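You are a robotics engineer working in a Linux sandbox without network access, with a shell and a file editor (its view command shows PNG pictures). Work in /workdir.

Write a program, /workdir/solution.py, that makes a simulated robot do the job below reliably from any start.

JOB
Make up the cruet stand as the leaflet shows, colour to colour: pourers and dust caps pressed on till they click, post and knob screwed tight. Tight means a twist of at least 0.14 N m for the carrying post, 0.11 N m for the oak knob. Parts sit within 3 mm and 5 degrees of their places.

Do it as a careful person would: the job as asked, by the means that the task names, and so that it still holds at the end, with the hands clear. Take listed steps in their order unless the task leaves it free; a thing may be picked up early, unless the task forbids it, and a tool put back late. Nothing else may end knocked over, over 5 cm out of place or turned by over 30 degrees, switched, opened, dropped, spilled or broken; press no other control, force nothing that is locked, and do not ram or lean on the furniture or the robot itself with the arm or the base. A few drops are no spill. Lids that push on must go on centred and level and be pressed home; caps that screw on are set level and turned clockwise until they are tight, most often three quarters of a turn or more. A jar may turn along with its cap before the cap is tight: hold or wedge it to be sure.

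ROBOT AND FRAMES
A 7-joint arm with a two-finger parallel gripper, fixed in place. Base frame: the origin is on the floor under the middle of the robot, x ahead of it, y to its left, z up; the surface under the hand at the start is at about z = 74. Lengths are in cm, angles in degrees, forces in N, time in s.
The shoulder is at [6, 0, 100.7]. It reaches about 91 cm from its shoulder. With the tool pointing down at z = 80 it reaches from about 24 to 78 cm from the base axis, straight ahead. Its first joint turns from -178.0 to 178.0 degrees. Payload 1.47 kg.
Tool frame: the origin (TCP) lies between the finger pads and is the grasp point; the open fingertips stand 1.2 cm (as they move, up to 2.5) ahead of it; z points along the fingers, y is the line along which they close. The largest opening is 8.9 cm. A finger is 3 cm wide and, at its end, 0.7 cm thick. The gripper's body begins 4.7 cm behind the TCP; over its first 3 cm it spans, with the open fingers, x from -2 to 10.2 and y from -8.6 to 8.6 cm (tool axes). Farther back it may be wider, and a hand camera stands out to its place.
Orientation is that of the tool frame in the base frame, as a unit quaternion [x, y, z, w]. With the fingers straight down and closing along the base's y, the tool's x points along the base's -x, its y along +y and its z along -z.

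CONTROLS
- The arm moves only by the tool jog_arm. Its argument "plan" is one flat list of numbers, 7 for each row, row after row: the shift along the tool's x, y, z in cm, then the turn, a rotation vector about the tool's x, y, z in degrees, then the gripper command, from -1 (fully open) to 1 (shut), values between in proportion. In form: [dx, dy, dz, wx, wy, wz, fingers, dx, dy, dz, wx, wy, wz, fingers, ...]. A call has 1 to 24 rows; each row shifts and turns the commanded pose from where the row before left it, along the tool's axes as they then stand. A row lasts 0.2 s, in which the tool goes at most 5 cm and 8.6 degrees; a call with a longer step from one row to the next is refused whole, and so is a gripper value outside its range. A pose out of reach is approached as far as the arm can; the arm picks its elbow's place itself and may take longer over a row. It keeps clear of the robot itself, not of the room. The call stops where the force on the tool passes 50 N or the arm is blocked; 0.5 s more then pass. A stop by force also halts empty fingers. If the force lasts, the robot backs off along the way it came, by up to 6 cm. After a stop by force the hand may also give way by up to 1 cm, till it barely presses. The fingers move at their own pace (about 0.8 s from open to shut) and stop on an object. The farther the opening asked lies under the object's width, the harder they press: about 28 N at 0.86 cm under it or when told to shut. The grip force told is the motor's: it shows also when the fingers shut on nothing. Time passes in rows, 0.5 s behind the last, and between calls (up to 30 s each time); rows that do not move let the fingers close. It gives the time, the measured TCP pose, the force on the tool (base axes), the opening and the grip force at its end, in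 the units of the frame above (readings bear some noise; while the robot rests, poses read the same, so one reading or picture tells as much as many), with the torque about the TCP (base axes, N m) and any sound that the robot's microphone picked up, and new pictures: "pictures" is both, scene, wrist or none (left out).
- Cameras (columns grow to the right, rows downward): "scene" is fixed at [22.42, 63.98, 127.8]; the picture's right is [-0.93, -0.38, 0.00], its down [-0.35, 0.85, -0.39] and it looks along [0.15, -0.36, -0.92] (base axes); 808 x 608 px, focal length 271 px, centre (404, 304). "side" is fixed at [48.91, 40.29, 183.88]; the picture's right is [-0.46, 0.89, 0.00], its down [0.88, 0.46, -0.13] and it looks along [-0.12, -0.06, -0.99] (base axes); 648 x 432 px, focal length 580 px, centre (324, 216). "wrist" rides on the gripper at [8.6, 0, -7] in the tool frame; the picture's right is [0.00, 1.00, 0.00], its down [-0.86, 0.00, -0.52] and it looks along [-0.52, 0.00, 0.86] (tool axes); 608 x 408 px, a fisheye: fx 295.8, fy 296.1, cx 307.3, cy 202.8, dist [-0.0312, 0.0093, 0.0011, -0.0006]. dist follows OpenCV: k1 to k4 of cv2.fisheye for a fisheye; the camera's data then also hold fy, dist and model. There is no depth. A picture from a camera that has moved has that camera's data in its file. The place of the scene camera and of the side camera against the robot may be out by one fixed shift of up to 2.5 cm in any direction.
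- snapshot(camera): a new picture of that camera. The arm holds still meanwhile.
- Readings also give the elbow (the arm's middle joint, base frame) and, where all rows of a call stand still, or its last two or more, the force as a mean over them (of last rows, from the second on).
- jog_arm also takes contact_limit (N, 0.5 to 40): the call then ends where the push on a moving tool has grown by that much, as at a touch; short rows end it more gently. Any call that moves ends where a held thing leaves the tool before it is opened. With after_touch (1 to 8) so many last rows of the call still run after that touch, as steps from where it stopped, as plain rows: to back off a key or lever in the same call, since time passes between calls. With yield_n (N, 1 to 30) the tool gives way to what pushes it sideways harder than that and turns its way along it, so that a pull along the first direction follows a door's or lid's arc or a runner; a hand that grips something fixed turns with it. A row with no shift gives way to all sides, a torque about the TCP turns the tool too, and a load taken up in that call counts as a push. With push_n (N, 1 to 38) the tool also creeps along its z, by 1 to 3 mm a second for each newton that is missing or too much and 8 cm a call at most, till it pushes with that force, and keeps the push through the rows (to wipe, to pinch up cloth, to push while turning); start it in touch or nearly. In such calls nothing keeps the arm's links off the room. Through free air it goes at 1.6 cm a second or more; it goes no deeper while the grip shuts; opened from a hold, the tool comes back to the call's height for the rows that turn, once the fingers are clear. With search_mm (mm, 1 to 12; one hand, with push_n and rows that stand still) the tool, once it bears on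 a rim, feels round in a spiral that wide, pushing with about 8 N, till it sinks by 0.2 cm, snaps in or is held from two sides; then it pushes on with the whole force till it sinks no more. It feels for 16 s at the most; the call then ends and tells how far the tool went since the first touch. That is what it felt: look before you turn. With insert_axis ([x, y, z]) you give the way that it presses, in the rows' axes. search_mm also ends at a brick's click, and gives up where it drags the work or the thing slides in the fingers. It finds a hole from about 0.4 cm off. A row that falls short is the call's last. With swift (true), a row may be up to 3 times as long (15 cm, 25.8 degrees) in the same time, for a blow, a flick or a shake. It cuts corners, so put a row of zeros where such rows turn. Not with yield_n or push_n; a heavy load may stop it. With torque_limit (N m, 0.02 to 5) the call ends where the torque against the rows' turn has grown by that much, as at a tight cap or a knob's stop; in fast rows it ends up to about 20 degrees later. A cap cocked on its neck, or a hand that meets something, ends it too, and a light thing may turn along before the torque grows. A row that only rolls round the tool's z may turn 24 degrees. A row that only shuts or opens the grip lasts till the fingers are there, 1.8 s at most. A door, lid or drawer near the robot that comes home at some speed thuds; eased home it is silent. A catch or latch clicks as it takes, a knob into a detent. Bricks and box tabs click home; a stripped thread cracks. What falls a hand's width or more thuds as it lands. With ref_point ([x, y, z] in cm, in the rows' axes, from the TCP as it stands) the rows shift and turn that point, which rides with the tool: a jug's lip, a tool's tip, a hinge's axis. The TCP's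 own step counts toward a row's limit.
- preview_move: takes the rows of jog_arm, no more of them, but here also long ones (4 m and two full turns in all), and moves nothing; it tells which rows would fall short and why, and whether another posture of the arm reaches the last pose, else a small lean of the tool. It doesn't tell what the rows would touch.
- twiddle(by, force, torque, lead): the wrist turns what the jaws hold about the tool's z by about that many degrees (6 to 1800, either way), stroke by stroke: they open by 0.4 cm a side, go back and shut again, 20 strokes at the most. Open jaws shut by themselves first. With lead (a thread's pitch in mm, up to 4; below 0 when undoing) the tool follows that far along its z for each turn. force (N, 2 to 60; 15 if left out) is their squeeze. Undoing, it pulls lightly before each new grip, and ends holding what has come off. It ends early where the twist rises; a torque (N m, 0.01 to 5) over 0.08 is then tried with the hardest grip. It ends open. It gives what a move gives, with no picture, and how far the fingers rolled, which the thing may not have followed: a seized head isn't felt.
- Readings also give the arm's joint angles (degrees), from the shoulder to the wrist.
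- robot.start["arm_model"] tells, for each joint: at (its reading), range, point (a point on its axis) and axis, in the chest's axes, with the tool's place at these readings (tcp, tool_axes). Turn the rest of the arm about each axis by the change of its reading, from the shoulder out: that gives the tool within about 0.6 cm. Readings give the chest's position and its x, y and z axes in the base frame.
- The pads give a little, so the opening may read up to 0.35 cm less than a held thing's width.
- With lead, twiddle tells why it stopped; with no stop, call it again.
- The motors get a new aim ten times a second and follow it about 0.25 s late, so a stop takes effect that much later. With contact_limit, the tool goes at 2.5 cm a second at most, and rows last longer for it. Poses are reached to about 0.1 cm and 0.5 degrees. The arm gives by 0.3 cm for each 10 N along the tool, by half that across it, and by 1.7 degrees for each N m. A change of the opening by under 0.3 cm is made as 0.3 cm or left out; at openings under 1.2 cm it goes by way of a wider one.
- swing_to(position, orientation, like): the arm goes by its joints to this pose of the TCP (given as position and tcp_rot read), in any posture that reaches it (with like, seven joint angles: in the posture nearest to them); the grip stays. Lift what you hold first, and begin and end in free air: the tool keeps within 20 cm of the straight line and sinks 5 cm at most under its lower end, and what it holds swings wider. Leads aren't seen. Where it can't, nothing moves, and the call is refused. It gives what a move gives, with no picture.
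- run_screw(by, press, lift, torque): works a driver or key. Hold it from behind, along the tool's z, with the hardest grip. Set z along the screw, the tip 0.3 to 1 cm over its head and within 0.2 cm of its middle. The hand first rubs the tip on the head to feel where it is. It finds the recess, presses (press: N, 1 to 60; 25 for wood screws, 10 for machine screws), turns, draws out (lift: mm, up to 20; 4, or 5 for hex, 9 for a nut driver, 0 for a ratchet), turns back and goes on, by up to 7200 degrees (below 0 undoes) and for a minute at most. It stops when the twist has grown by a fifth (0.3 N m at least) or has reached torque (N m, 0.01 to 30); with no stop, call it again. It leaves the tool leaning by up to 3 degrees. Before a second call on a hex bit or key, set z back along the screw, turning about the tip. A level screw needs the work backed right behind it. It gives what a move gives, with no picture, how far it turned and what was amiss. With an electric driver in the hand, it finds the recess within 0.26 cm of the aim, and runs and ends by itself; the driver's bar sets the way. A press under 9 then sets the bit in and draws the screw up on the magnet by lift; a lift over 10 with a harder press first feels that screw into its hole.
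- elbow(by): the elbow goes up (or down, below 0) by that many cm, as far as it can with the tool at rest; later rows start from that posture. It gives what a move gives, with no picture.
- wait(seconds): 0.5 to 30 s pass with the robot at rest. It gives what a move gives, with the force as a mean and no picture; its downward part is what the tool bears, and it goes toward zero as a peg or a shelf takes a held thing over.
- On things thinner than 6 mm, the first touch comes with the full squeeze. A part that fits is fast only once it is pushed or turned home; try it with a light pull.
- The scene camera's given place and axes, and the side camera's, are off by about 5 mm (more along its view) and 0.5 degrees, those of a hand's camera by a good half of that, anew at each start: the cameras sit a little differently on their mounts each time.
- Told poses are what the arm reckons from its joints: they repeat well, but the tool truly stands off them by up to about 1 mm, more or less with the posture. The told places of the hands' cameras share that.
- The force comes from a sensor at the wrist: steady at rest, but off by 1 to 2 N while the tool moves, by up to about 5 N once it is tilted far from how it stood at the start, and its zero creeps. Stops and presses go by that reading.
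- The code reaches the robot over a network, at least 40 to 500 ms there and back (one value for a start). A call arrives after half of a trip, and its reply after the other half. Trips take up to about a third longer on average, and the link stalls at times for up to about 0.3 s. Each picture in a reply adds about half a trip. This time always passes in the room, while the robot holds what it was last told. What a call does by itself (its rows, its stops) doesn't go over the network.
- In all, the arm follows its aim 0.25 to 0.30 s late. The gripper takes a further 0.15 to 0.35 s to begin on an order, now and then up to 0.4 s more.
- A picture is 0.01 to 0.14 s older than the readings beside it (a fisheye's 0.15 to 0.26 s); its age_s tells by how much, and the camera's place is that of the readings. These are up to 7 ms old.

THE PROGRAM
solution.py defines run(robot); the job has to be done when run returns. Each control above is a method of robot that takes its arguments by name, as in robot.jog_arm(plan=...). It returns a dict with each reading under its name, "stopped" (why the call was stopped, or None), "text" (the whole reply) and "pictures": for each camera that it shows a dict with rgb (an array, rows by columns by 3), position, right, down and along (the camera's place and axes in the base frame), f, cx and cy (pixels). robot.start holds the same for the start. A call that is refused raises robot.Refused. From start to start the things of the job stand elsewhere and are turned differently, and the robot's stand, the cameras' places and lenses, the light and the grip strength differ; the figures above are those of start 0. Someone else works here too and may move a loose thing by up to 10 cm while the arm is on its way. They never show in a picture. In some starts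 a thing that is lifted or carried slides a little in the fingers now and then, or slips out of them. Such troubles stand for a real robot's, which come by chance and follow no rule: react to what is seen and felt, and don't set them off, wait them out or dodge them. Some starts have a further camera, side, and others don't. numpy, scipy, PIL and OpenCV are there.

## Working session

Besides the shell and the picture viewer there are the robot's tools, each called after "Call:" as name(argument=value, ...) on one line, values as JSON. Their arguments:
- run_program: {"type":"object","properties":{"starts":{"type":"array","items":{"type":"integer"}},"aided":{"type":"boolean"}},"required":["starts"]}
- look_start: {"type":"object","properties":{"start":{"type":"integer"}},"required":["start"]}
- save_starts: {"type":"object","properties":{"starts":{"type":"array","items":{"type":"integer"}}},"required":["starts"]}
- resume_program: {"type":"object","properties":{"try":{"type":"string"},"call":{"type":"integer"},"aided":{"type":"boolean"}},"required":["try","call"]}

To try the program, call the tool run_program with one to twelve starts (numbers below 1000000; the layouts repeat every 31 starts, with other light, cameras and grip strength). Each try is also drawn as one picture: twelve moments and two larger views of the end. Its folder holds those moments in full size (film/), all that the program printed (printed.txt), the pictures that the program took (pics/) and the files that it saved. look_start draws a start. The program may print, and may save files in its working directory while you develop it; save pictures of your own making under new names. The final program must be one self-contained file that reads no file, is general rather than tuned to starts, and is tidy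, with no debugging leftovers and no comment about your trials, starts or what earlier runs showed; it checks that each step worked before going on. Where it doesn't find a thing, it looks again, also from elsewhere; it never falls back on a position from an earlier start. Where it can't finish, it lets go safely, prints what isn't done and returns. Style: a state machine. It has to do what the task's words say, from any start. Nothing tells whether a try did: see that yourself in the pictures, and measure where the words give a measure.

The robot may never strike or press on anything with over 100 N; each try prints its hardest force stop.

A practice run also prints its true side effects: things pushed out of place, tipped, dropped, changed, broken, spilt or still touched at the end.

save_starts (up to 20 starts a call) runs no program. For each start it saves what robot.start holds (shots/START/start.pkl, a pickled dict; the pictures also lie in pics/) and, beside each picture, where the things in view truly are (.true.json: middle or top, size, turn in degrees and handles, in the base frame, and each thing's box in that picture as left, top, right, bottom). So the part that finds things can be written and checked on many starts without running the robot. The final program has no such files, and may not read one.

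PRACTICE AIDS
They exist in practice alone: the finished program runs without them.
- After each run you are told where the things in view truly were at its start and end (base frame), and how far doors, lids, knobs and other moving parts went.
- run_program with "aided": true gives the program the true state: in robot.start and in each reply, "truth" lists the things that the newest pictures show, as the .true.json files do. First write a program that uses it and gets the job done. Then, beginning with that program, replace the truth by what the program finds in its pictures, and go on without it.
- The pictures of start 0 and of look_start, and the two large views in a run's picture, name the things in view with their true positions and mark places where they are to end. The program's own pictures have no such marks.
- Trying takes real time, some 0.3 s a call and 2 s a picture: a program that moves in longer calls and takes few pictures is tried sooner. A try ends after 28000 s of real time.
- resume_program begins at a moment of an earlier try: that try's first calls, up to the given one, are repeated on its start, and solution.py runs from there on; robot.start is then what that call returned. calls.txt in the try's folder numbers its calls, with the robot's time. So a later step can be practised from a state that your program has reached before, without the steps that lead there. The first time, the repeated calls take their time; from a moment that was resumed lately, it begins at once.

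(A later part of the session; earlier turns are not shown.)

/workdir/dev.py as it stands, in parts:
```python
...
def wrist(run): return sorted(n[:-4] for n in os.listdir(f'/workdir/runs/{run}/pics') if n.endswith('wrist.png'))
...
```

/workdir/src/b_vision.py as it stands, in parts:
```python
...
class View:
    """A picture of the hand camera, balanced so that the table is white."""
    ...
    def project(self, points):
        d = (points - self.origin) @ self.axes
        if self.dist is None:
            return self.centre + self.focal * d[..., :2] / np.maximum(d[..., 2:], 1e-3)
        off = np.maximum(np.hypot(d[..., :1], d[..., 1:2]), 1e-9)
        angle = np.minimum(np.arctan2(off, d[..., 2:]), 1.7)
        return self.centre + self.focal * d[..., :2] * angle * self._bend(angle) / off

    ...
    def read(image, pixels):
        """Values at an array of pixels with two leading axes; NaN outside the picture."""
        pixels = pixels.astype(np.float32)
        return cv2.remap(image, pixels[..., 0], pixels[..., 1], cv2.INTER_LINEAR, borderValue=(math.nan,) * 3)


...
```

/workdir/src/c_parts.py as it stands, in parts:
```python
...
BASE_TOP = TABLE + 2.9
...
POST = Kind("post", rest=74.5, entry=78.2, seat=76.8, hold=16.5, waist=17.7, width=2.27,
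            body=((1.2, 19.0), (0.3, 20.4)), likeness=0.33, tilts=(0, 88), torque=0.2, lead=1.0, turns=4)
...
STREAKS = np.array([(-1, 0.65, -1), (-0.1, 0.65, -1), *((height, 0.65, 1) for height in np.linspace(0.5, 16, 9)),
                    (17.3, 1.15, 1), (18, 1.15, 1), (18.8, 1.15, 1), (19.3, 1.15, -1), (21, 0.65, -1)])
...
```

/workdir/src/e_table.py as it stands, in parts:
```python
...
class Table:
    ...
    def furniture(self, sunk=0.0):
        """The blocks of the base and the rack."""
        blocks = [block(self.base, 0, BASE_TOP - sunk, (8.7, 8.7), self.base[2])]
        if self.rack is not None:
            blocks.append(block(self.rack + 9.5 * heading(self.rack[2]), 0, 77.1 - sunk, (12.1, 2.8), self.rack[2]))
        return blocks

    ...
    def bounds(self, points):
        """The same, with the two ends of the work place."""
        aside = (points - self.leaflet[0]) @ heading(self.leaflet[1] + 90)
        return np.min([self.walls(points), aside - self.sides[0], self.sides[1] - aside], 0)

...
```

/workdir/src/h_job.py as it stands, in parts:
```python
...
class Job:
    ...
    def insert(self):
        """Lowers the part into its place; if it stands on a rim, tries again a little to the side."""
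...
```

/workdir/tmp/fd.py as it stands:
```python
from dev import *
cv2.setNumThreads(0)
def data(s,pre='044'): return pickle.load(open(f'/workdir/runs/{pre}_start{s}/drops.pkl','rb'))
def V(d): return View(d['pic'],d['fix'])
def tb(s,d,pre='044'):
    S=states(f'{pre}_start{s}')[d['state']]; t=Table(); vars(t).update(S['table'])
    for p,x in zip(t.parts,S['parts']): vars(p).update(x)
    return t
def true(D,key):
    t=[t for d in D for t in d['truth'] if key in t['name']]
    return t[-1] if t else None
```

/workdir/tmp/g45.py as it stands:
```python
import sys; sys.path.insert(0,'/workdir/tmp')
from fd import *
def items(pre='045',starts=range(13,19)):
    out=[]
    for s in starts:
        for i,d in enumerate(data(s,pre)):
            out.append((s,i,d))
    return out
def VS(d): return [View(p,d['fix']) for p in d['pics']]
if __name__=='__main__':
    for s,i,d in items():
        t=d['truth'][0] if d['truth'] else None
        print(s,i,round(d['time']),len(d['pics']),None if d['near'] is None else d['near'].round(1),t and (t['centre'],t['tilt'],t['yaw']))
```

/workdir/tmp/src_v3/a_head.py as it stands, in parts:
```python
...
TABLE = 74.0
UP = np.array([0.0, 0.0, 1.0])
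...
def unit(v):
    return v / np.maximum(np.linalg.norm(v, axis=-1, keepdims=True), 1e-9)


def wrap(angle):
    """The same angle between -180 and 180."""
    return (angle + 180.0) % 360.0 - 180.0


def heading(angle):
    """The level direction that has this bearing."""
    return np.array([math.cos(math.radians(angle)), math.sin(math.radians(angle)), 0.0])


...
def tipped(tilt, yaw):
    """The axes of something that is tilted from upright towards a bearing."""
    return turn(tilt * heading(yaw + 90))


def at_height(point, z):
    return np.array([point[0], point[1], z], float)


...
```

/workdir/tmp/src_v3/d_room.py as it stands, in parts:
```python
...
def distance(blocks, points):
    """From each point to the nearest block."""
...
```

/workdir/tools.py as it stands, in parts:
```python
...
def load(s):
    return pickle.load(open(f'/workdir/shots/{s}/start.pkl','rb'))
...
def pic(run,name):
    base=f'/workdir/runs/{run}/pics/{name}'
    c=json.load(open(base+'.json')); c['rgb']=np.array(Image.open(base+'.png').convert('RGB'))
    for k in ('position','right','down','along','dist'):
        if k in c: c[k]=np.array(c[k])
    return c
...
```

View /workdir/tmp/o.png

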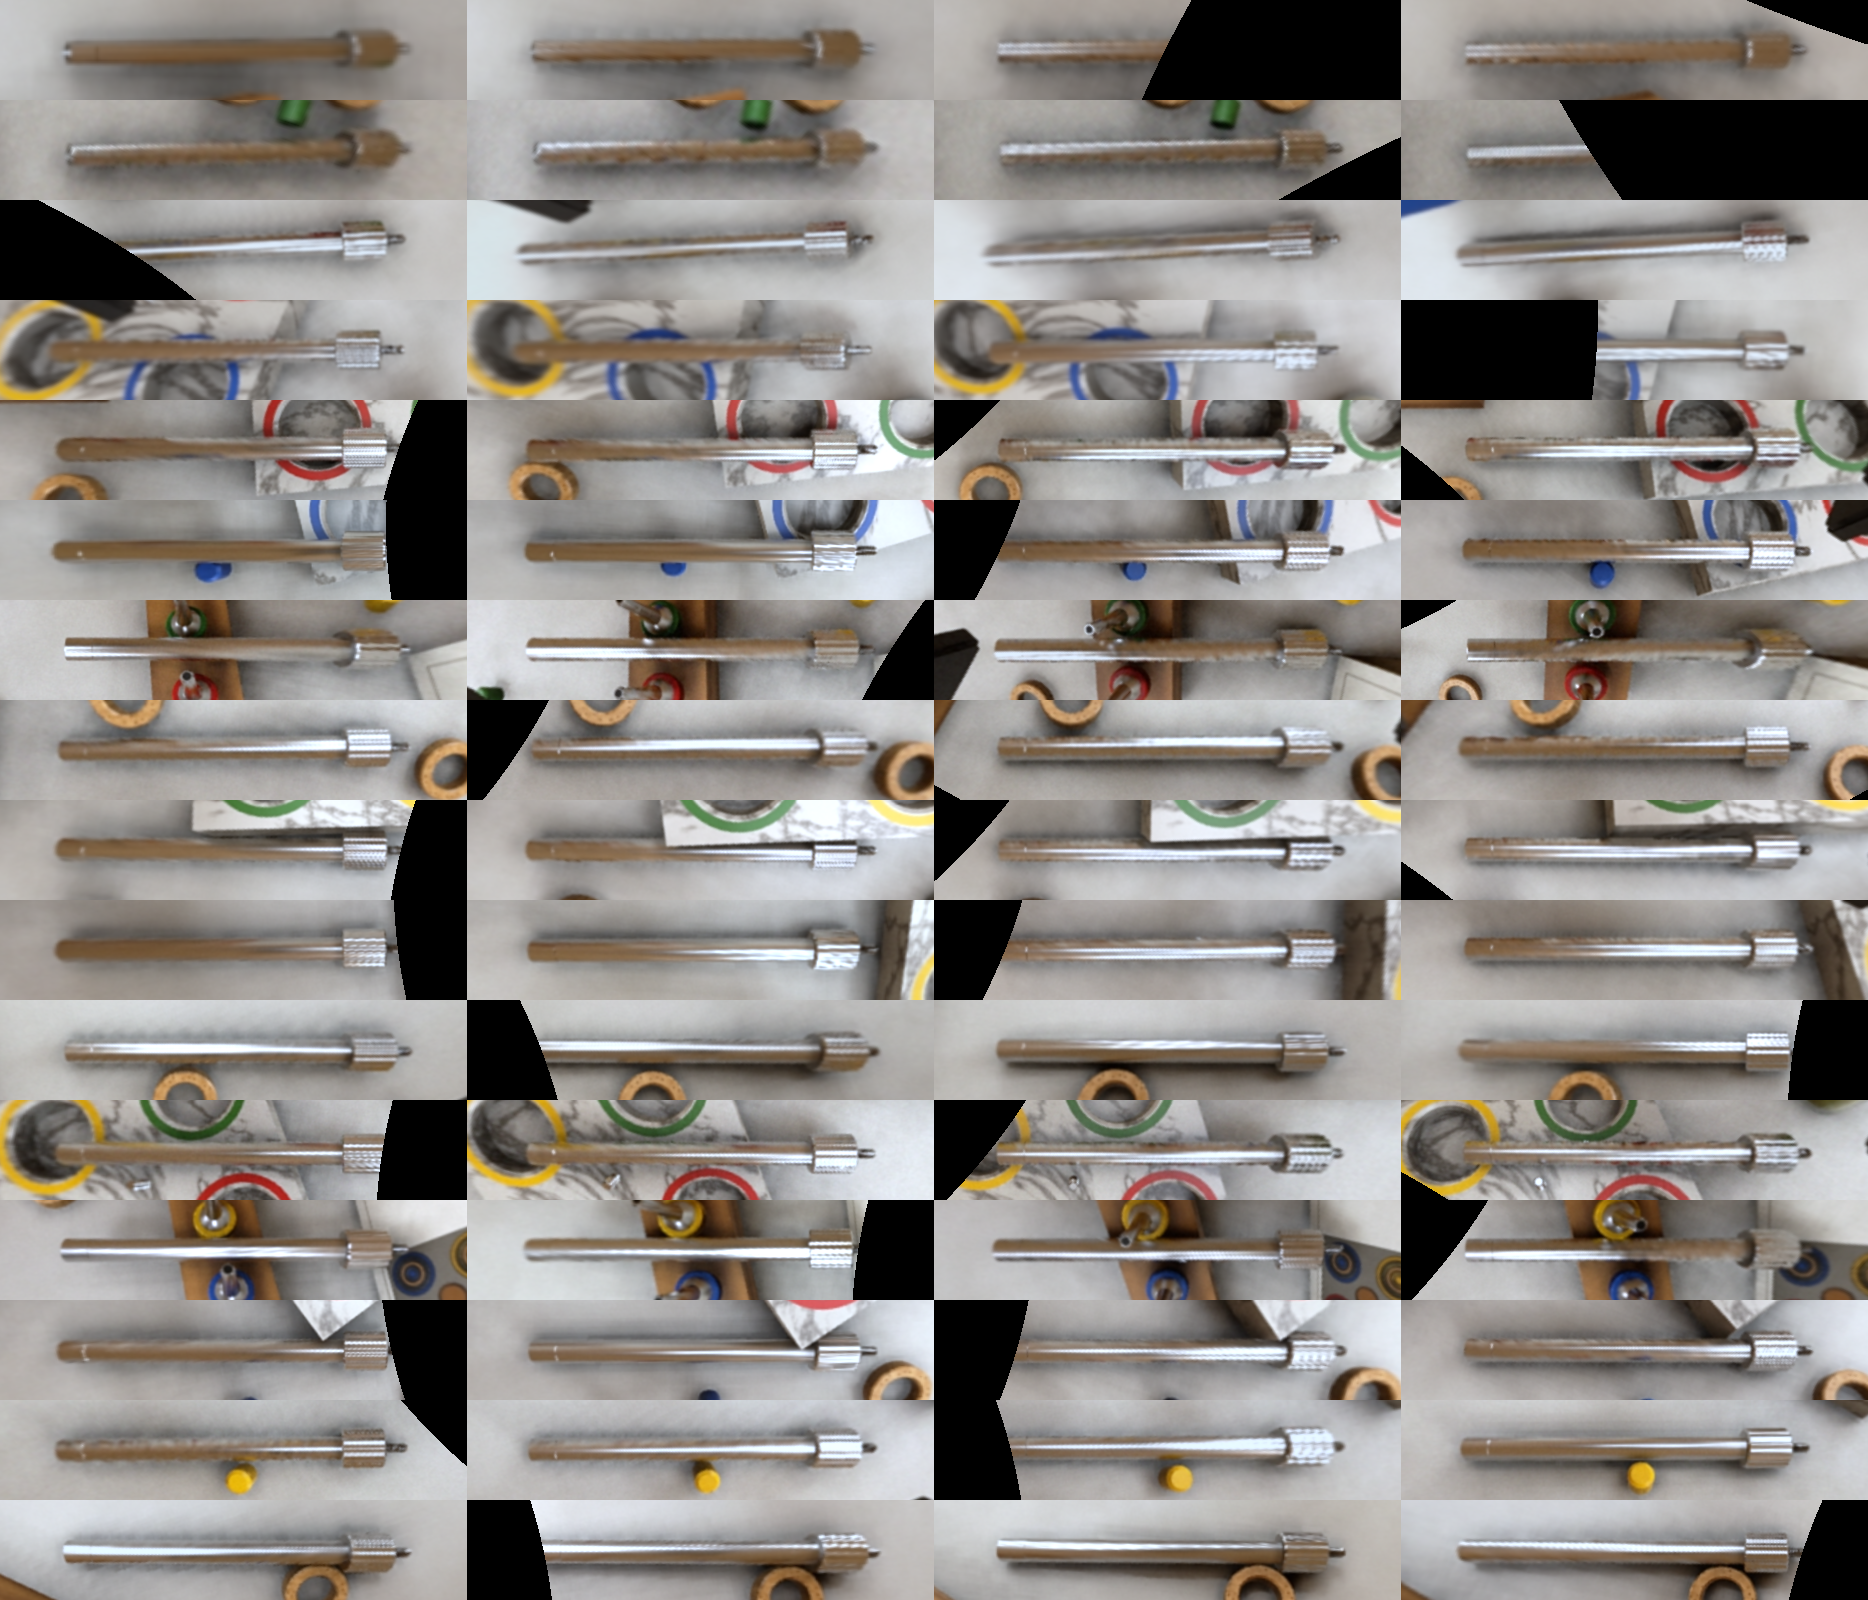

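```bash
cd /workdir && cat > tmp/pset.py <<'E'
import sys; sys.path.insert(0,'/workdir/tmp')
from g45 import *
R=pickle.load(open('tmp/posts.pkl','rb'))
def cases():
    C=[]
    for s in range(1,13):
        D=data(s); T=tb(s,D[0])
        for tag in ('post near','post round','post close'):
            near={'post near':D[0].get('drop'),'post round':None,'post close':R[s][0]+17.7*R[s][1]}[tag]
            C.append(dict(name=f'{s} {tag[5:]}',pics=[d['pic'] for d in D if d['tag']==tag],fix=D[0]['fix'],near=near,F=R[s][0],U=R[s][1],T=T))
    P={(13,0):(90,163),(13,1):(90,163),(13,3):(88,-50),(14,0):(88,10),(14,1):(88,10),(14,2):(88,10),(15,0):(0,0),(15,1):(0,0),(15,2):(0,0),(16,0):(90,88),(16,1):(90,88),(16,2):(88,21),(17,0):(88,-10),(17,1):(88,-10),(17,2):(88,-10),(18,0):(0,0),(18,1):(0,0),(18,2):(0,0)}
    for (s,i),(tl,y) in P.items():
        d=data(s,'045')[i]; t=d['truth'][0]
        if tl:
            y=min((t['yaw']+90,t['yaw']-90),key=lambda a:abs(wrap(a-y)))
        U=tipped(tl,y)[:,2]
        C.append(dict(name=f'{s}:{i} '+('up ' if not tl else '')+('round' if d['near'] is None else 'near'),pics=d['pics'],fix=d['fix'],near=d['near'],F=np.array(t['centre'])-10.2*U,U=U,T=tb(s,d,'045')))
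    return C
E
cat > tmp/pe.py <<'E'
import sys; sys.path.insert(0,'/workdir/tmp')
from pset import *
import dev,time
from multiprocessing import Pool
exec(open('tmp/pnew.py').read())
C=cases()
def job(k):
    c=C[k]; vs=[View(p,c['fix']) for p in c['pics']]; T=c['T']; F,U=c['F'],c['U']; t0=time.time()
    sc,up,foot=search(T,vs,c['near']); dt=time.time()-t0
    a=unit(U*[1,1,0]) if U[2]<0.9 else np.array([1.,0,0]); A=np.array([a,np.cross(UP,a),UP])
    def mask(posts):
        p=posts[:,[3,-3]]-F; off=np.linalg.norm(p-(p@U)[...,None]*U,axis=-1)
        return ~(off.min(1)<2.5)
    fs,fu,ff=search(T,vs,c['near'],mask)
    e=A@(foot+17.7*up-F-17.7*U)
    return f"{c['name']:14s} n{len(vs)} sc {sc:.2f} false {fs:.2f} {'U' if fu[2]==1 else ' '} waist {e.round(2)} ang {np.degrees(np.arccos(min(up@U,1))):.1f} {dt:.1f}s"+(' BAD' if abs(e).max()>0.6 else ''),sc,fs,abs(e).max()
ks=[k for k,c in enumerate(C) if len(sys.argv)<2 or any(a in c['name'] for a in sys.argv[1:])]
with Pool(2) as P: O=P.map(job,ks)
for o in O: print(o[0])
A=np.array([o[1:] for o in O]); ok=A[:,2]<0.6
print('ok',ok.sum(),len(ok),'true',np.sort(A[ok,0])[:4].round(2),'false',np.sort(A[:,1])[-4:].round(2))
E
cat > tmp/pnew.py <<'E'
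def grain(view,blur):
    if 'grain' not in view.maps:
        shades=np.log(view.rgb[...,::2]+0.15)
        shades=np.dstack([shades[...,1],2*(shades[...,0]-shades[...,1])])
        slope=cv2.Sobel(shades,-1,1,0)+1j*cv2.Sobel(shades,-1,0,1)
        g=np.sum(slope**2,2)/(np.sum(abs(slope)**2,2)+0.15)
        view.maps['grain']=np.dstack([g.real,g.imag]).astype(np.float32)
    return cv2.GaussianBlur(view.maps['grain'],(0,0),max(blur,0.7))
def streakiness(view, posts, blur):
    _, radius, sign = STREAKS.T[..., None]
    offsets = radius * [-1, -1, 0, 1, 1] + [-0.5, 0, 0, 0, 0.5]
    weights = sign * [0, 1, 1, 1, 0] - (sign > 0) * [0.5, 0, 0, 0, 0.5]
    g=grain(view,blur*view.scale(posts[0,0]))
    pixels = view.project(posts)[:, :, None] @ [1, 1j]
    across = 1j * np.exp(1j * np.angle(np.gradient(pixels, axis=1)))
    scale=view.scale(posts)
    spots = (pixels + across * offsets * scale[..., None]).reshape(len(posts), -1)
    seen = np.nan_to_num(view.read(g, np.dstack([spots.real, spots.imag]))) @ [1, 1j]
    s=np.sum((seen.reshape(-1, *weights.shape) / across ** 2).real * weights, (1, 2)) / weights[weights > 0].sum()
    top=posts[:,-2]; k=abs(np.sum(unit(posts[:,-1]-posts[:,0])*unit(view.origin-top),1))[:,None]
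    th=np.linspace(0,2*np.pi,12,endpoint=False)
    spots=pixels[:,-2]+across[:,-2]*1.15*scale[:,-2:-1]*(np.cos(th)+1j*k*np.sin(th))
    normal=across[:,-2]*np.exp(1j*np.angle(k*np.cos(th)+1j*np.sin(th)))
    seen = np.nan_to_num(view.read(g, np.dstack([spots.real, spots.imag]))) @ [1, 1j]
    r=(seen/normal**2).real.mean(1); w=k[:,0]**4
    return s*(1-w)+r*w
def search(self, views, near=None,mask=None):
        chance, (heights, radii, signs) = np.random.default_rng(0), STREAKS.T
        middles = chance.choice(self.homes if near is None else [at_height(near, TABLE)], 30000)
        middles += chance.uniform(-18, 18, middles.shape) * [1, 1, 0]
        ups = chance.normal(size=middles.shape) * [1, 1, 0.15]
        ups[::4] = UP
        for step in np.geomspace(0.6, 0.05, 16):
            lying = unit(ups)[:, 2] < 0.85
            ups = np.where(lying[:, None], unit(ups), UP)
            posts = middles[:, None] + (heights[:, None] - POST.length / 2) * ups[:, None]
            floors = np.where(distance(self.furniture(), posts * [1, 1, 0]) > 0, TABLE, BASE_TOP)
            sunk = np.where(lying[:, None], floors + radii, TABLE + heights) - posts[..., 2]
            posts[..., 2] += np.maximum(sunk[:, signs > 0].max(1, keepdims=True), 0)
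            middles = posts[:, 0] + (POST.length / 2 - heights[0]) * ups
            scores = np.mean([streakiness(view, posts, step / 2) for view in views], 0) * (self.bounds(middles) > 1)
            if mask: scores*=mask(posts)
            ranks = np.argsort(0.005 / step * lying * (middles[:, 2] - TABLE) - scores)
            score, up, foot = scores[ranks[0]], ups[ranks[0]], middles[ranks[0]] - POST.length / 2 * ups[ranks[0]]
            best = np.resize(ranks[:int(300 * step)], 3000)
            shifts, slides, swings = chance.normal(size=(3, 3000, 3)) * np.linspace(0, step, 3000)[:, None]
            flips = np.where(lying[best] & (np.arange(3000) % 7 == 6), -1, 1)[:, None]
            middles = middles[best] + shifts * [1, 1, 2] + (6 * slides[:, :1] + 0.6 * (flips - 1)) * ups[best]
            ups = flips * ups[best] + swings * [0.1, 0.1, 0.2]
        return score,up,foot
E
time ./p tmp/pe.py
```

```text
1 near         n2 sc 0.33 false 0.33 U waist [-16.91  -3.79  13.98] ang 86.0 3.2s BAD
1 round        n6 sc 0.54 false 0.40   waist [-0.1  -0.19  0.32] ang 0.9 7.6s
1 close        n4 sc 0.58 false 0.27   waist [-0.15 -0.14  0.3 ] ang 2.9 5.4s
2 near         n3 sc 0.38 false 0.35   waist [-14.24  -0.02  -2.89] ang 179.2 4.2s BAD
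2 round        n6 sc 0.56 false 0.34   waist [-0.09 -0.08 -0.13] ang 1.2 7.3s
2 close        n4 sc 0.61 false 0.46   waist [-0.17  0.02 -0.08] ang 0.8 4.9s
3 near         n4 sc 0.31 false 0.31   waist [-23.88  11.79   0.01] ang 162.2 5.8s BAD
3 round        n6 sc 0.44 false 0.33   waist [-14.97   0.18   5.15] ang 178.0 7.6s BAD
3 close        n4 sc 0.53 false 0.36   waist [-0.32 -0.06  0.12] ang 0.6 4.9s
4 near         n3 sc 0.35 false 0.42   waist [-19.12   0.02  -0.01] ang 176.4 3.9s BAD
4 round        n6 sc 0.53 false 0.43   waist [-0.23 -0.18  0.37] ang 1.2 7.1s
4 close        n4 sc 0.59 false 0.21   waist [-0.01 -0.14 -0.02] ang 1.5 5.4s
5 near         n3 sc 0.36 false 0.30   waist [-14.35  -0.11  -0.02] ang 177.7 4.1s BAD
5 round        n6 sc 0.53 false 0.34   waist [-0.14 -0.13  0.8 ] ang 2.3 7.3s BAD
5 close        n4 sc 0.51 false 0.21   waist [-0.14 -0.07 -0.02] ang 0.7 6.3s
6 near         n3 sc 0.36 false 0.36   waist [-14.43  -0.12  -0.01] ang 176.5 3.7s BAD
6 round        n6 sc 0.55 false 0.35   waist [-0.14 -0.19  0.43] ang 1.4 6.8s
6 close        n4 sc 0.56 false 0.24   waist [-0.17 -0.13  0.03] ang 0.6 5.3s
7 near         n3 sc 0.31 false 0.44   waist [-16.17   0.67  -0.01] ang 179.1 4.1s BAD
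7 round        n6 sc 0.45 false 0.36   waist [0.12 0.36 0.  ] ang 0.1 7.9s
7 close        n4 sc 0.59 false 0.53   waist [ 0.05  0.07 -0.02] ang 0.9 4.6s
8 near         n2 sc 0.53 false 0.41   waist [-19.07   0.11   0.59] ang 178.8 2.9s BAD
8 round        n6 sc 0.53 false 0.31   waist [-0.02  0.09 -0.12] ang 1.8 7.4s
8 close        n4 sc 0.55 false 0.44   waist [-0.18  0.14 -0.04] ang 1.0 5.4s
9 near         n4 sc 0.43 false 0.30   waist [-17.11  -0.31  -1.13] ang 174.0 5.0s BAD
9 round        n6 sc 0.38 false 0.39   waist [-11.13   1.09  -2.74] ang 103.7 7.3s BAD
9 close        n4 sc 0.69 false 0.28   waist [-0.08 -0.12  0.19] ang 0.4 7.1s
10 near        n2 sc 0.38 false 0.38   waist [-27.15 -15.34   0.87] ang 154.1 4.2s BAD
10 round       n6 sc 0.58 false 0.39   waist [-0.12  0.06 -0.01] ang 0.4 6.6s
10 close       n4 sc 0.58 false 0.33   waist [-0.11 -0.02 -0.02] ang 0.8 6.0s
11 near        n2 sc 0.37 false 0.35   waist [-28.51 -17.31   0.15] ang 131.1 2.9s BAD
11 round       n6 sc 0.45 false 0.39   waist [-0.29 -0.16 -0.01] ang 0.5 5.9s
11 close       n4 sc 0.58 false 0.24   waist [-0.25 -0.14 -0.02] ang 1.1 3.0s
12 near        n4 sc 0.47 false 0.29   waist [-15.99   0.01  -0.02] ang 177.7 2.9s BAD
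12 round       n6 sc 0.38 false 0.38   waist [-19.27   3.1   -0.01] ang 29.9 4.1s BAD
12 close       n4 sc 0.62 false 0.25   waist [-0.09  0.19  0.03] ang 1.2 5.5s
13:0 near      n4 sc 0.57 false 0.37   waist [-1.63  0.13  0.34] ang 1.1 5.5s BAD
13:1 near      n4 sc 0.61 false 0.34   waist [-0.31  0.06  0.53] ang 0.8 4.8s
13:3 near      n4 sc 0.55 false 0.24   waist [-14.54   0.01   0.16] ang 176.2 3.8s BAD
14:0 near      n4 sc 0.51 false 0.35   waist [-0.13  0.05  0.01] ang 0.3 2.7s
14:1 round     n6 sc 0.42 false 0.43   waist [-0.29  0.16  0.  ] ang 0.3 4.1s
14:2 round     n6 sc 0.41 false 0.32   waist [-0.14  0.13  0.  ] ang 0.4 4.1s
15:0 up near   n4 sc 0.45 false 0.50   waist [ 0.1  -0.09  0.  ] ang 0.0 3.3s
15:1 up round  n6 sc 0.42 false 0.37   waist [-10.38  12.25 -16.54] ang 89.2 3.9s BAD
15:2 up round  n6 sc 0.35 false 0.34   waist [0.   0.01 0.  ] ang 0.0 5.2s
16:0 near      n4 sc 0.57 false 0.28 U waist [-0.32 -0.03  0.04] ang 0.2 3.8s
16:1 near      n4 sc 0.53 false 0.21 U waist [-0.31 -0.01  0.03] ang 0.3 3.8s
16:2 near      n4 sc 0.58 false 0.21   waist [-0.48 -0.24 -0.  ] ang 0.7 3.0s
17:0 near      n4 sc 0.47 false 0.34 U waist [-0.03  0.13  0.  ] ang 0.7 2.8s
17:1 round     n6 sc 0.51 false 0.31   waist [-0.09  0.33 -0.  ] ang 0.9 4.5s
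17:2 near      n4 sc 0.57 false 0.23   waist [-0.4   0.23 -0.01] ang 1.6 3.0s
18:0 up near   n4 sc 0.39 false 0.31   waist [0.03 0.15 0.  ] ang 0.0 2.9s
18:1 up round  n6 sc 0.38 false 0.38   waist [-16.12   6.8  -16.53] ang 90.9 4.7s BAD
18:2 up round  n6 sc 0.36 false 0.34   waist [-16.12   6.77 -16.51] ang 92.0 4.6s BAD
ok 33 54 true [0.35 0.39 0.41 0.42] false [0.44 0.46 0.5  0.53]
real	4m29.302s
user	7m18.107s
sys	0m47.211s
```

```bash
cd /workdir && cat >> tmp/pset.py <<'E'
def before(c):
    s=int(c['name'].replace(':',' ').split()[0]); r=f"{'044' if s<13 else '045'}_start{s}"
    return [View(pic(r,n),c['fix']) for n in wrist(r) if n[:3]!='000'][:6]
E
cat > tmp/pe.py <<'E'
import sys; sys.path.insert(0,'/workdir/tmp')
from pset import *
import dev,time
from multiprocessing import Pool
exec(open('tmp/pnew.py').read())
C=[c for c in cases() if ':' in c['name'] or 'near' not in c['name']]
def job(k):
    c=C[k]; vs=[View(p,c['fix']) for p in c['pics']]; T=c['T']; F,U=c['F'],c['U']; T.before=before(c); t0=time.time()
    sc,up,foot=search(T,vs,c['near']); dt=time.time()-t0
    a=unit(U*[1,1,0]) if U[2]<0.9 else np.array([1.,0,0]); A=np.array([a,np.cross(UP,a),UP])
    def mask(posts):
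        p=posts[:,2:-2]-F; off=np.linalg.norm(p-np.clip(p@U,0,20)[...,None]*U,axis=-1)
        return (off.min(1)>2.0)
    fs,fu,ff=search(T,vs,c['near'],mask)
    e=A@(foot+17.7*up-F-17.7*U)
    return f"{c['name']:14s} sc {sc:.2f} false {fs:.2f}{'U' if fu[2]==1 else ' '} {e.round(2)} ang {np.degrees(np.arccos(min(up@U,1))):.1f} {dt:.0f}s"+(' BAD' if abs(e).max()>0.6 else ''),sc,fs,abs(e).max()
ks=[k for k,c in enumerate(C) if len(sys.argv)<2 or any(a in c['name'] for a in sys.argv[1:])]
with Pool(2) as P: O=P.map(job,ks)
for o in O: print(o[0])
A=np.array([o[1:] for o in O]); ok=A[:,2]<0.6
print('ok',ok.sum(),len(ok),'true',np.sort(A[ok,0])[:4].round(2),'false',np.sort(A[:,1])[-4:].round(2))
E
cat > tmp/pnew.py <<'E'
def grain(view,blur):
    if 'grain' not in view.maps:
        shades=np.log(view.rgb[...,::2]+0.15)
        shades=np.dstack([shades[...,1],2*(shades[...,0]-shades[...,1])])
        slope=cv2.Sobel(shades,-1,1,0)+1j*cv2.Sobel(shades,-1,0,1)
        g=np.sum(slope**2,2)/(np.sum(abs(slope)**2,2)+0.15)
        view.maps['grain']=np.dstack([g.real,g.imag]).astype(np.float32)
    return cv2.GaussianBlur(view.maps['grain'],(0,0),max(blur,0.7))
STREAKS = np.array([(-1, 0.65, -1), (-0.1, 0.65, -1), *((height, 0.65, 1) for height in np.linspace(0.5, 16, 8)),
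                    (17.3, 1.15, 1.5), (18, 1.15, 1.5), (18.8, 1.15, 1.5), (19.3, 1.15, -1), (21, 0.65, -1)])
def streakiness(view, posts, blur):
    _, radius, sign = STREAKS.T[..., None]
    offsets = radius * [-1, -1, 0, 1, 1] + [-0.5, 0, 0, 0, 0.5]
    weights = sign * [0, 1, 0.5, 1, 0] - np.maximum(sign,0) * [0.5, 0, 0, 0, 0.5]
    g=grain(view,blur*view.scale(posts[0,0]))
    pixels = view.project(posts)[:, :, None] @ [1, 1j]
    across = 1j * np.exp(1j * np.angle(np.gradient(pixels, axis=1)))
    scale=view.scale(posts)
    spots = (pixels + across * offsets * scale[..., None]).reshape(len(posts), -1)
    seen = np.nan_to_num(view.read(g, np.dstack([spots.real, spots.imag]))) @ [1, 1j]
    s=np.sum((seen.reshape(-1, *weights.shape) / across ** 2).real * weights, (1, 2)) / weights[weights > 0].sum()
    top=posts[:,-2]; k=abs(np.sum(unit(posts[:,-1]-posts[:,0])*unit(view.origin-top),1))[:,None]
    th=np.linspace(0,2*np.pi,12,endpoint=False)
    spots=pixels[:,-2]+across[:,-2]*1.15*scale[:,-2:-1]*(np.cos(th)+1j*k*np.sin(th))
    normal=across[:,-2]*np.exp(1j*np.angle(k*np.cos(th)+1j*np.sin(th)))
    seen = np.nan_to_num(view.read(g, np.dstack([spots.real, spots.imag]))) @ [1, 1j]
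    r=(seen/normal**2).real.mean(1); w=k[:,0]**4
    return s*(1-w)+r*w
def refine(self,views,middles,ups,steps,mask,chance):
    heights, radii, signs = STREAKS.T
    lying=ups[0,2]<1
    for step in steps:
        ups=unit(ups)
        posts = middles[:, None] + (heights[:, None] - POST.length / 2) * ups[:, None]
        floors = np.where(distance(self.furniture(), posts * [1, 1, 0]) > 0, TABLE, BASE_TOP) + radii if lying else TABLE + heights
        posts[..., 2] += np.maximum((floors - posts[..., 2])[:, signs > 0].max(1, keepdims=True), 0)
        middles = posts[:, 0] + (POST.length / 2 - heights[0]) * ups
        now,then=(np.mean([streakiness(view, posts, step / 2) for view in some], 0) for some in (views,self.before))
        scores = (now-np.maximum(then,0)) * (self.bounds(middles) > 1)
        if mask: scores*=mask(posts)
        ranks = np.argsort(0.005 / step * (middles[:, 2] - TABLE) - scores)
        res = scores[ranks[0]], ups[ranks[0]], middles[ranks[0]]
        best = np.resize(ranks[:int(300 * step)], 2000)
        shifts, slides, swings = chance.normal(size=(3, 2000, 3)) * np.linspace(0, step, 2000)[:, None]
        middles = middles[best] + shifts * [1, 1, 2] + 6 * slides[:, :1]*lying * ups[best]
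        ups = ups[best] + swings * [0.1, 0.1, 0.2]*lying
    return res
def search(self, views, near=None,mask=None):
    chance=np.random.default_rng(0)
    middles = chance.choice(self.homes if near is None else [at_height(near, TABLE)], 30000)
    middles += chance.uniform(-18, 18, middles.shape) * [1, 1, 0]
    steps=np.geomspace(0.6, 0.05, 12)
    a=refine(self,views,middles[:10000],np.tile(UP,(10000,1)),steps[::2],mask,chance)
    b=refine(self,views,middles,chance.normal(size=middles.shape) * [1, 1, 0.15],steps,mask,chance)
    c=refine(self,views,b[2]+np.linspace(-6,6,100)[:,None]*b[1],np.tile(-b[1],(100,1)),steps[3:],mask,chance)
    s,u,m=max(a,b,c,key=lambda r:r[0])
    return s,u,m-10.2*u
E
time ./p tmp/pe.py
```

```text
1 round        sc 0.50 false 0.19  [-0.1  -0.22  0.2 ] ang 1.2 9s
1 close        sc 0.57 false 0.30  [-0.18 -0.14  0.38] ang 3.1 6s
2 round        sc 0.56 false 0.13  [-0.26 -0.08 -0.09] ang 0.5 7s
2 close        sc 0.67 false 0.22  [-0.19  0.01 -0.01] ang 0.6 6s
3 round        sc 0.40 false 0.16U [-15.33   0.33   4.93] ang 177.3 8s BAD
3 close        sc 0.49 false 0.23  [-0.17 -0.09 -0.04] ang 1.1 6s
4 round        sc 0.45 false 0.30  [-0.2  -0.19  0.2 ] ang 0.5 11s
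4 close        sc 0.49 false 0.41  [-0.18 -0.2   0.15] ang 0.5 6s
5 round        sc 0.43 false 0.35  [-0.32  0.16 -0.01] ang 1.0 7s
5 close        sc 0.41 false 0.27  [-0.11 -0.04 -0.02] ang 0.8 7s
6 round        sc 0.54 false 0.36  [-0.1  -0.16  0.47] ang 1.1 8s
6 close        sc 0.52 false 0.30  [-0.19 -0.13  0.08] ang 0.4 6s
7 round        sc 0.41 false 0.32  [-15.9   -0.68  -0.01] ang 175.1 7s BAD
7 close        sc 0.52 false 0.32  [-0.1   0.09 -0.01] ang 0.2 6s
8 round        sc 0.56 false 0.14  [-0.08  0.12 -0.09] ang 1.3 7s
8 close        sc 0.54 false 0.27  [-0.11  0.17 -0.02] ang 0.8 6s
9 round        sc 0.39 false 0.19  [ 0.03 -0.2   0.06] ang 0.6 8s
9 close        sc 0.64 false 0.46  [ 0.03 -0.13  0.13] ang 1.1 7s
10 round       sc 0.51 false 0.32  [-0.08  0.07 -0.02] ang 0.7 7s
10 close       sc 0.49 false 0.31  [ 0.06  0.06 -0.02] ang 0.6 6s
11 round       sc 0.44 false 0.26  [-0.26 -0.15 -0.01] ang 0.4 7s
11 close       sc 0.55 false 0.19  [-0.25 -0.14  0.  ] ang 0.9 6s
12 round       sc 0.31 false 0.13  [-16.08  -0.41  -0.02] ang 175.5 7s BAD
12 close       sc 0.58 false 0.38  [-0.06  0.18 -0.01] ang 0.8 7s
13:0 near      sc 0.50 false 0.30U [-16.27   0.52   0.55] ang 179.5 9s BAD
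13:1 near      sc 0.59 false 0.18  [-0.45  0.14  0.  ] ang 0.7 13s
13:3 near      sc 0.52 false 0.21  [-14.63   0.     0.24] ang 175.9 14s BAD
14:0 near      sc 0.52 false 0.26  [-0.18  0.06  0.11] ang 0.2 13s
14:1 round     sc 0.41 false 0.31  [-0.26  0.15  0.  ] ang 0.4 19s
14:2 round     sc 0.39 false 0.33  [-0.25  0.1   0.  ] ang 0.4 17s
15:0 up near   sc 0.45 false 0.22  [ 0.09 -0.09  0.  ] ang 0.0 12s
15:1 up round  sc 0.37 false 0.17U [-0.03 -0.05  0.  ] ang 0.0 16s
15:2 up round  sc 0.35 false 0.16U [ 0.01 -0.01  0.  ] ang 0.0 16s
16:0 near      sc 0.53 false 0.35  [-0.31 -0.01  0.05] ang 0.3 14s
16:1 near      sc 0.53 false 0.27  [-0.36  0.01  0.02] ang 0.3 13s
16:2 near      sc 0.52 false 0.27  [-0.49 -0.22  0.  ] ang 0.3 14s
17:0 near      sc 0.46 false 0.54  [0.02 0.14 0.  ] ang 0.8 14s
17:1 round     sc 0.49 false 0.37  [-0.09  0.28  0.04] ang 0.7 15s
17:2 near      sc 0.55 false 0.43  [-0.39  0.18  0.02] ang 1.2 13s
18:0 up near   sc 0.50 false 0.52  [-14.36 -17.07 -15.64] ang 123.1 12s BAD
18:1 up round  sc 0.24 false 0.12U [-0.25  0.02  0.  ] ang 0.0 16s
18:2 up round  sc 0.19 false 0.19U [-50.25  -4.19   0.  ] ang 0.0 16s BAD
ok 35 42 true [0.24 0.35 0.37 0.39] false [0.43 0.46 0.52 0.54]
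real	9m3.646s
user	14m27.677s
sys	0m9.606s
```

```bash
cd /workdir && cat > tmp/pf.py <<'E'
import sys; sys.path.insert(0,'/workdir/tmp')
from pset import *
from multiprocessing import Pool
exec(open('tmp/pnew.py').read())
C={c['name']:c for c in cases()}
def job(n):
    c=C[n]; vs=[View(p,c['fix']) for p in c['pics']]; T=c['T']; F,U=c['F'],c['U']; T.before=before(c)
    def mask(posts):
        p=posts[:,2:-2]-F; off=np.linalg.norm(p-np.clip(p@U,0,20)[...,None]*U,axis=-1)
        return (off.min(1)>2.0)
    fs,fu,ff=search(T,vs,c['near'],mask); row=[]
    P=ff+STREAKS[:,:1]*fu
    print(n,round(fs,2),ff.round(1),fu.round(2),np.round([streakiness(v,P[None],0.025)[0] for v in vs+T.before],2))
    for v,p in list(zip(vs,c['pics']))[:4]:
        im=np.array(p['rgb'])[...,:3].copy()
        for q in v.project(P): cv2.circle(im,tuple(q.astype(int)),2,(255,0,255),-1)
        row.append(cv2.resize(im,None,fx=0.7,fy=0.7,interpolation=cv2.INTER_AREA))
    return np.hstack(row)
with Pool(2) as P: rows=P.map(job,sys.argv[1:])
cv2.imwrite('tmp/o.png',np.vstack(rows)[...,::-1])
E
./p tmp/pf.py '17:0 near' '18:0 up near' '9 close' '4 close'
```

```text
17:0 near 0.54 [12.6 54.1 89.3] [-0.   -0.69 -0.73] [ 0.64  0.71  0.6   0.43  0.34  0.12 -0.05  0.16 -0.19 -0.04]
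9 close 0.46 [32.5 61.4 88.2] [ 0.28 -0.68 -0.68] [ 0.51  0.71  0.68 -0.01  0.06  0.   -0.01  0.06 -0.05  0.  ]
18:0 up near 0.52 [29.8 45.9 86.3] [-0.39 -0.72 -0.57] [ 0.48  0.64  0.6   0.46  0.   -0.01 -0.14 -0.05  0.06  0.26]
4 close 0.41 [53.5 18.3 83. ] [-0.87  0.26 -0.42] [-0.    0.51  0.64  0.49 -0.12  0.03 -0.12 -0.03  0.06  0.1 ]
```

View /workdir/tmp/o.png

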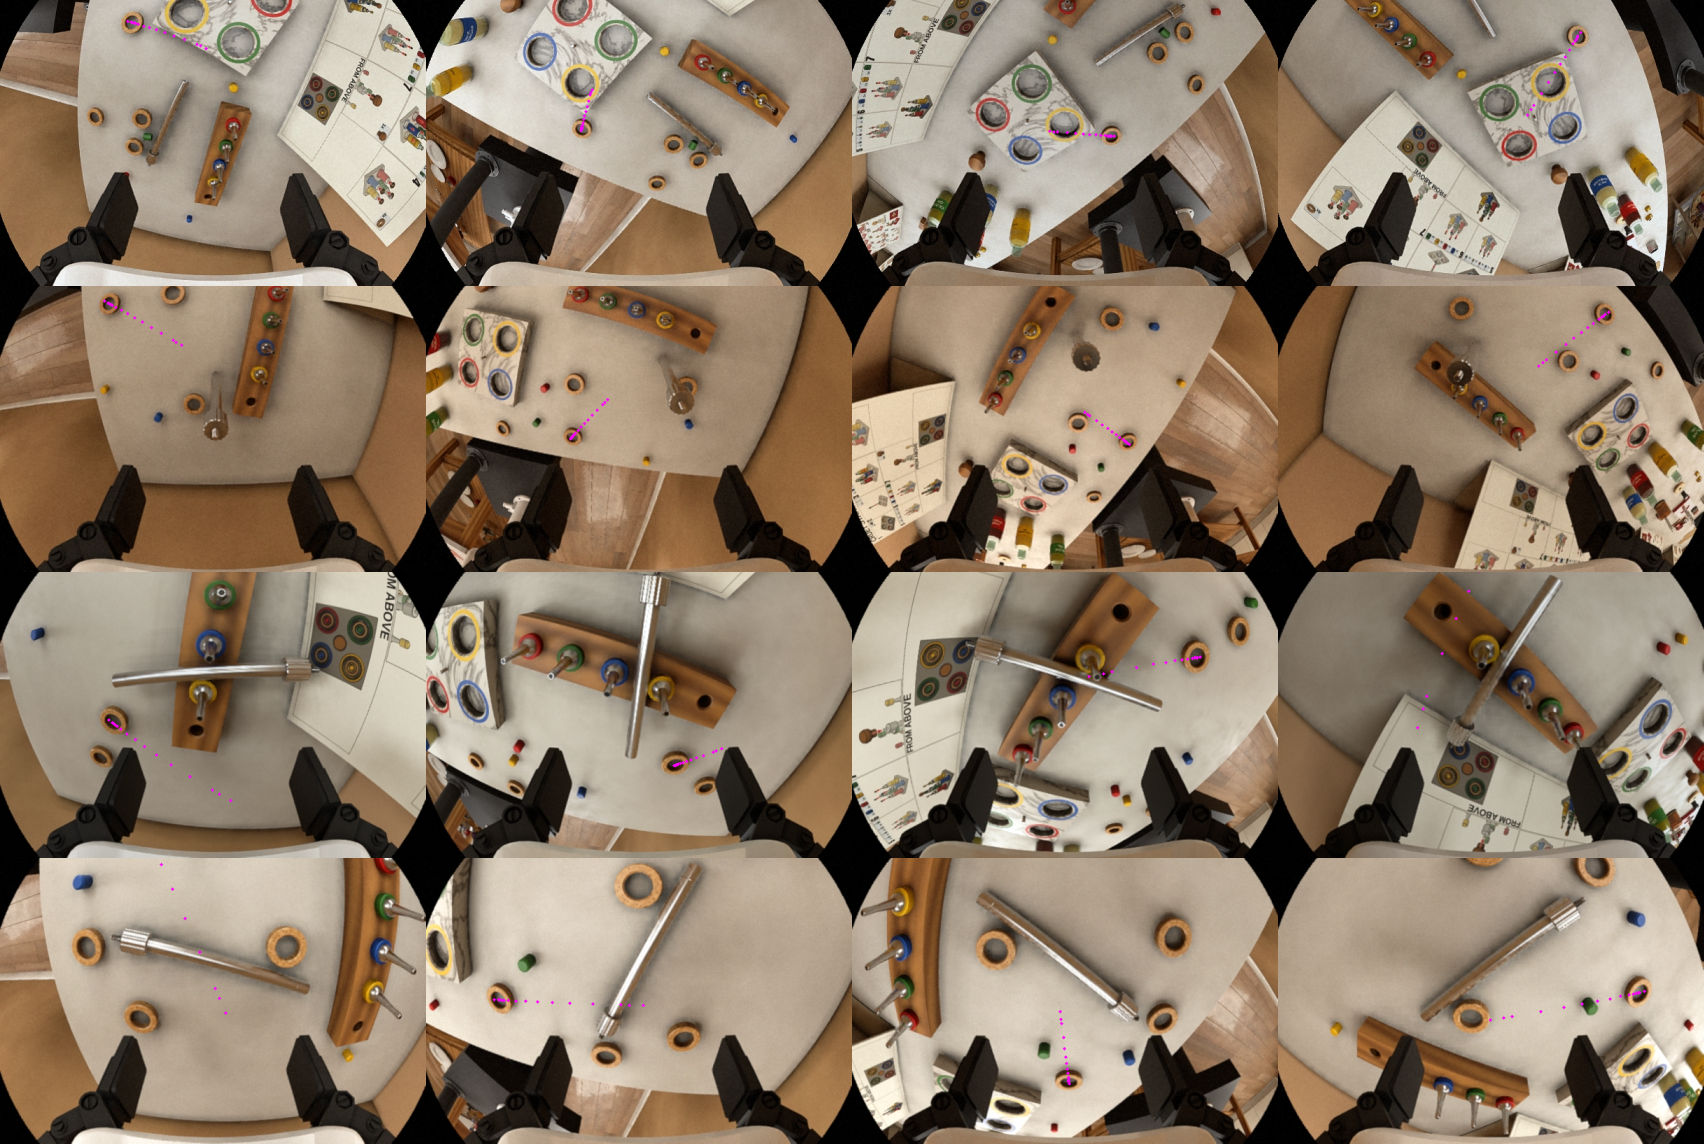

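```bash
cd /workdir && cat > tmp/pnew.py <<'E'
def grain(view,blur):
    if 'grain' not in view.maps:
        red,_,blue=cv2.split(np.log(view.rgb+0.15))
        slope=np.array([cv2.Sobel(s,-1,1,0)+1j*cv2.Sobel(s,-1,0,1) for s in (blue,2*(red-blue))])
        g=np.sum(slope**2,0)/(np.sum(abs(slope)**2,0)+KK)
        view.maps['grain']=np.dstack([g.real,g.imag]).astype(np.float32)
    return cv2.GaussianBlur(view.maps['grain'],(0,0),max(blur,0.7))
KK=0.15
def edges(view,points,along,blur):
    pixels=view.project(points)
    d=(view.project(points+0.01*along)-pixels)@[1,1j]
    seen=np.nan_to_num(view.read(grain(view,blur*view.scale(points[0,0])),pixels))@[1,1j]
    return -(seen*np.conj(d)**2).real/np.maximum(abs(d)**2,1e-12)
def rows(heights,*marks): return [(h,s*a,w) for h in heights for a,w in marks for s in (1,-1)]
MARKS=np.array(rows(np.linspace(0.6,16,7),(0.6,1),(1.2,-0.4))+rows((17.3,18,18.8),(1.1,1.5),(1.7,-0.7))+rows((0,),(0.3,-1))+rows((16.9,19.2),(0.85,-1))+rows((-1,21),(0.6,-0.7)),np.float32)
RIM=np.array([heading(a) for a in range(0,360,20)])
def likeness(view,feet,ups,blur):
    if ups[0,2]==1:
        return edges(view,feet[:,None]+19.2*UP+1.15*RIM,np.cross(UP,RIM),blur).mean(1)
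    across=unit(np.cross(ups,feet-view.origin))
    pts=feet[:,None]+MARKS[:,:2]@np.stack([ups,across],1)
    return edges(view,pts,ups[:,None],blur)@MARKS[:,2]/MARKS[MARKS[:,2]>0,2].sum()
HS=np.array([(h,0.65) for h in np.linspace(0,16,9)]+[(17,1.15),(19.2,1.15)])
STREAKS=HS
def refine(self,views,middles,ups,steps,mask,chance,N=1000):
    heights, radii = HS.T
    lying=ups[0,2]<1
    for step in steps:
        ups=unit(ups)
        posts = middles[:, None] + (heights[:, None] - POST.length / 2) * ups[:, None]
        floors = np.where(distance(self.furniture(), posts * [1, 1, 0]) > 0, TABLE, BASE_TOP) + radii if lying else TABLE + heights
        posts[..., 2] += np.maximum((floors - posts[..., 2]).max(1, keepdims=True), 0)
        middles = posts[:, 0] + POST.length / 2 * ups
        now,then=(np.mean([likeness(view, posts[:,0],ups, step / 2) for view in some], 0) for some in (views,self.before))
        scores = (now-np.maximum(then,0)) * (self.bounds(middles) > 1)*((abs(ups[:,2])<0.5)==lying)*(middles[:,2]<(80 if lying else 87.5))
        if mask: scores*=mask(posts)
        ranks = np.argsort(0.005 / step * (middles[:, 2] - TABLE) - scores)
        res = scores[ranks[0]], ups[ranks[0]], middles[ranks[0]]
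        best = np.resize(ranks[:int(200 * step)], N)
        shifts, slides, swings = chance.normal(size=(3, N, 3)) * np.linspace(0, step, N)[:, None]
        middles = middles[best] + shifts * [1, 1, 2] + 6 * slides[:, :1]*lying * ups[best]
        ups = ups[best] + swings * [0.1, 0.1, 0.2]*lying
    return res
def search(self, views, near=None,mask=None):
    chance=np.random.default_rng(0)
    middles = chance.choice(self.homes if near is None else [at_height(near, TABLE)], 20000)
    middles += chance.uniform(-18, 18, middles.shape) * [1, 1, 0]
    steps=np.geomspace(0.6, 0.05, 12)
    a=refine(self,views,middles,np.tile(UP,(20000,1)),steps[::2],mask,chance)
    b=refine(self,views,middles,chance.normal(size=middles.shape) * [1, 1, 0.15],steps,mask,chance)
    c=refine(self,views,b[2]+np.linspace(-6,6,100)[:,None]*b[1],np.tile(-b[1],(100,1)),steps[2:],mask,chance)
    s,u,m=max(a,b,c,key=lambda r:r[0])
    return s,u,m-10.2*u
E
cat > tmp/pt.py <<'E'
import sys; sys.path.insert(0,'/workdir/tmp')
from pset import *
from multiprocessing import Pool
exec(open('tmp/pnew.py').read())
C=[c for c in cases() if (':' in c['name'] or 'near' not in c['name']) and c['U'][2]<0.9]
def job(k):
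    c=C[k]; vs=[View(p,c['fix']) for p in c['pics']]; T=c['T']; F,U=c['F'],c['U']; T.before=before(c); ch=np.random.default_rng(0)
    steps=np.geomspace(0.6, 0.05, 12)
    a=refine(T,vs,(F+10.2*U)[None],U[None],steps[5:],None,ch,400)
    b=refine(T,vs,F+10.2*U+np.linspace(-3,3,50)[:,None]*U,np.tile(-U,(50,1)),steps[3:],None,ch,400)
    return c['name'],a[0],b[0],(a[2]+7.5*a[1]-F-17.7*U)@U
with Pool(2) as P: O=P.map(job,range(len(C)))
for o in O: print(o[0],np.round(o[1:],2),'!' if o[1]-o[2]<0.08 else '')
E
time ./p tmp/pt.py
```

```text
1 round [ 0.63  0.36 -0.05] 
1 close [ 0.69  0.47 -0.06] 
2 round [ 0.75  0.49 -0.23] 
2 close [ 0.8   0.44 -0.29] 
3 round [0.51 0.37 0.24] 
3 close [ 0.58  0.45 -0.12] 
4 round [ 0.53  0.38 -0.29] 
4 close [ 0.64  0.44 -0.07] 
5 round [ 0.54  0.37 -0.04] 
5 close [ 0.52  0.41 -0.06] 
6 round [ 0.66  0.42 -0.18] 
6 close [ 0.67  0.4  -0.02] 
7 round [0.41 0.36 0.  ] !
7 close [ 0.61  0.4  -0.15] 
8 round [ 0.61  0.32 -0.27] 
8 close [ 0.66  0.37 -0.35] 
9 round [ 0.48  0.39 -0.  ] 
9 close [ 0.7   0.48 -0.19] 
10 round [ 0.57  0.41 -0.11] 
10 close [ 0.6   0.36 -0.1 ] 
11 round [ 0.5   0.37 -0.22] 
11 close [ 0.67  0.38 -0.24] 
12 round [ 0.31  0.29 -0.02] !
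12 close [ 0.67  0.41 -0.01] 
13:0 near [ 0.49  0.46 -0.12] !
13:1 near [ 0.58  0.39 -0.22] 
13:3 near [ 0.37  0.54 -0.16] !
14:0 near [ 0.66  0.45 -0.18] 
14:1 round [ 0.56  0.41 -0.16] 
14:2 round [ 0.52  0.38 -0.16] 
16:0 near [ 0.6   0.39 -0.27] 
16:1 near [ 0.66  0.45 -0.5 ] 
16:2 near [ 0.54  0.36 -0.37] 
17:0 near [ 0.59  0.44 -0.08] 
17:1 round [ 0.6   0.42 -0.16] 
17:2 near [ 0.55  0.36 -0.29] 
real	1m3.883s
user	1m45.870s
sys	0m5.104s
```

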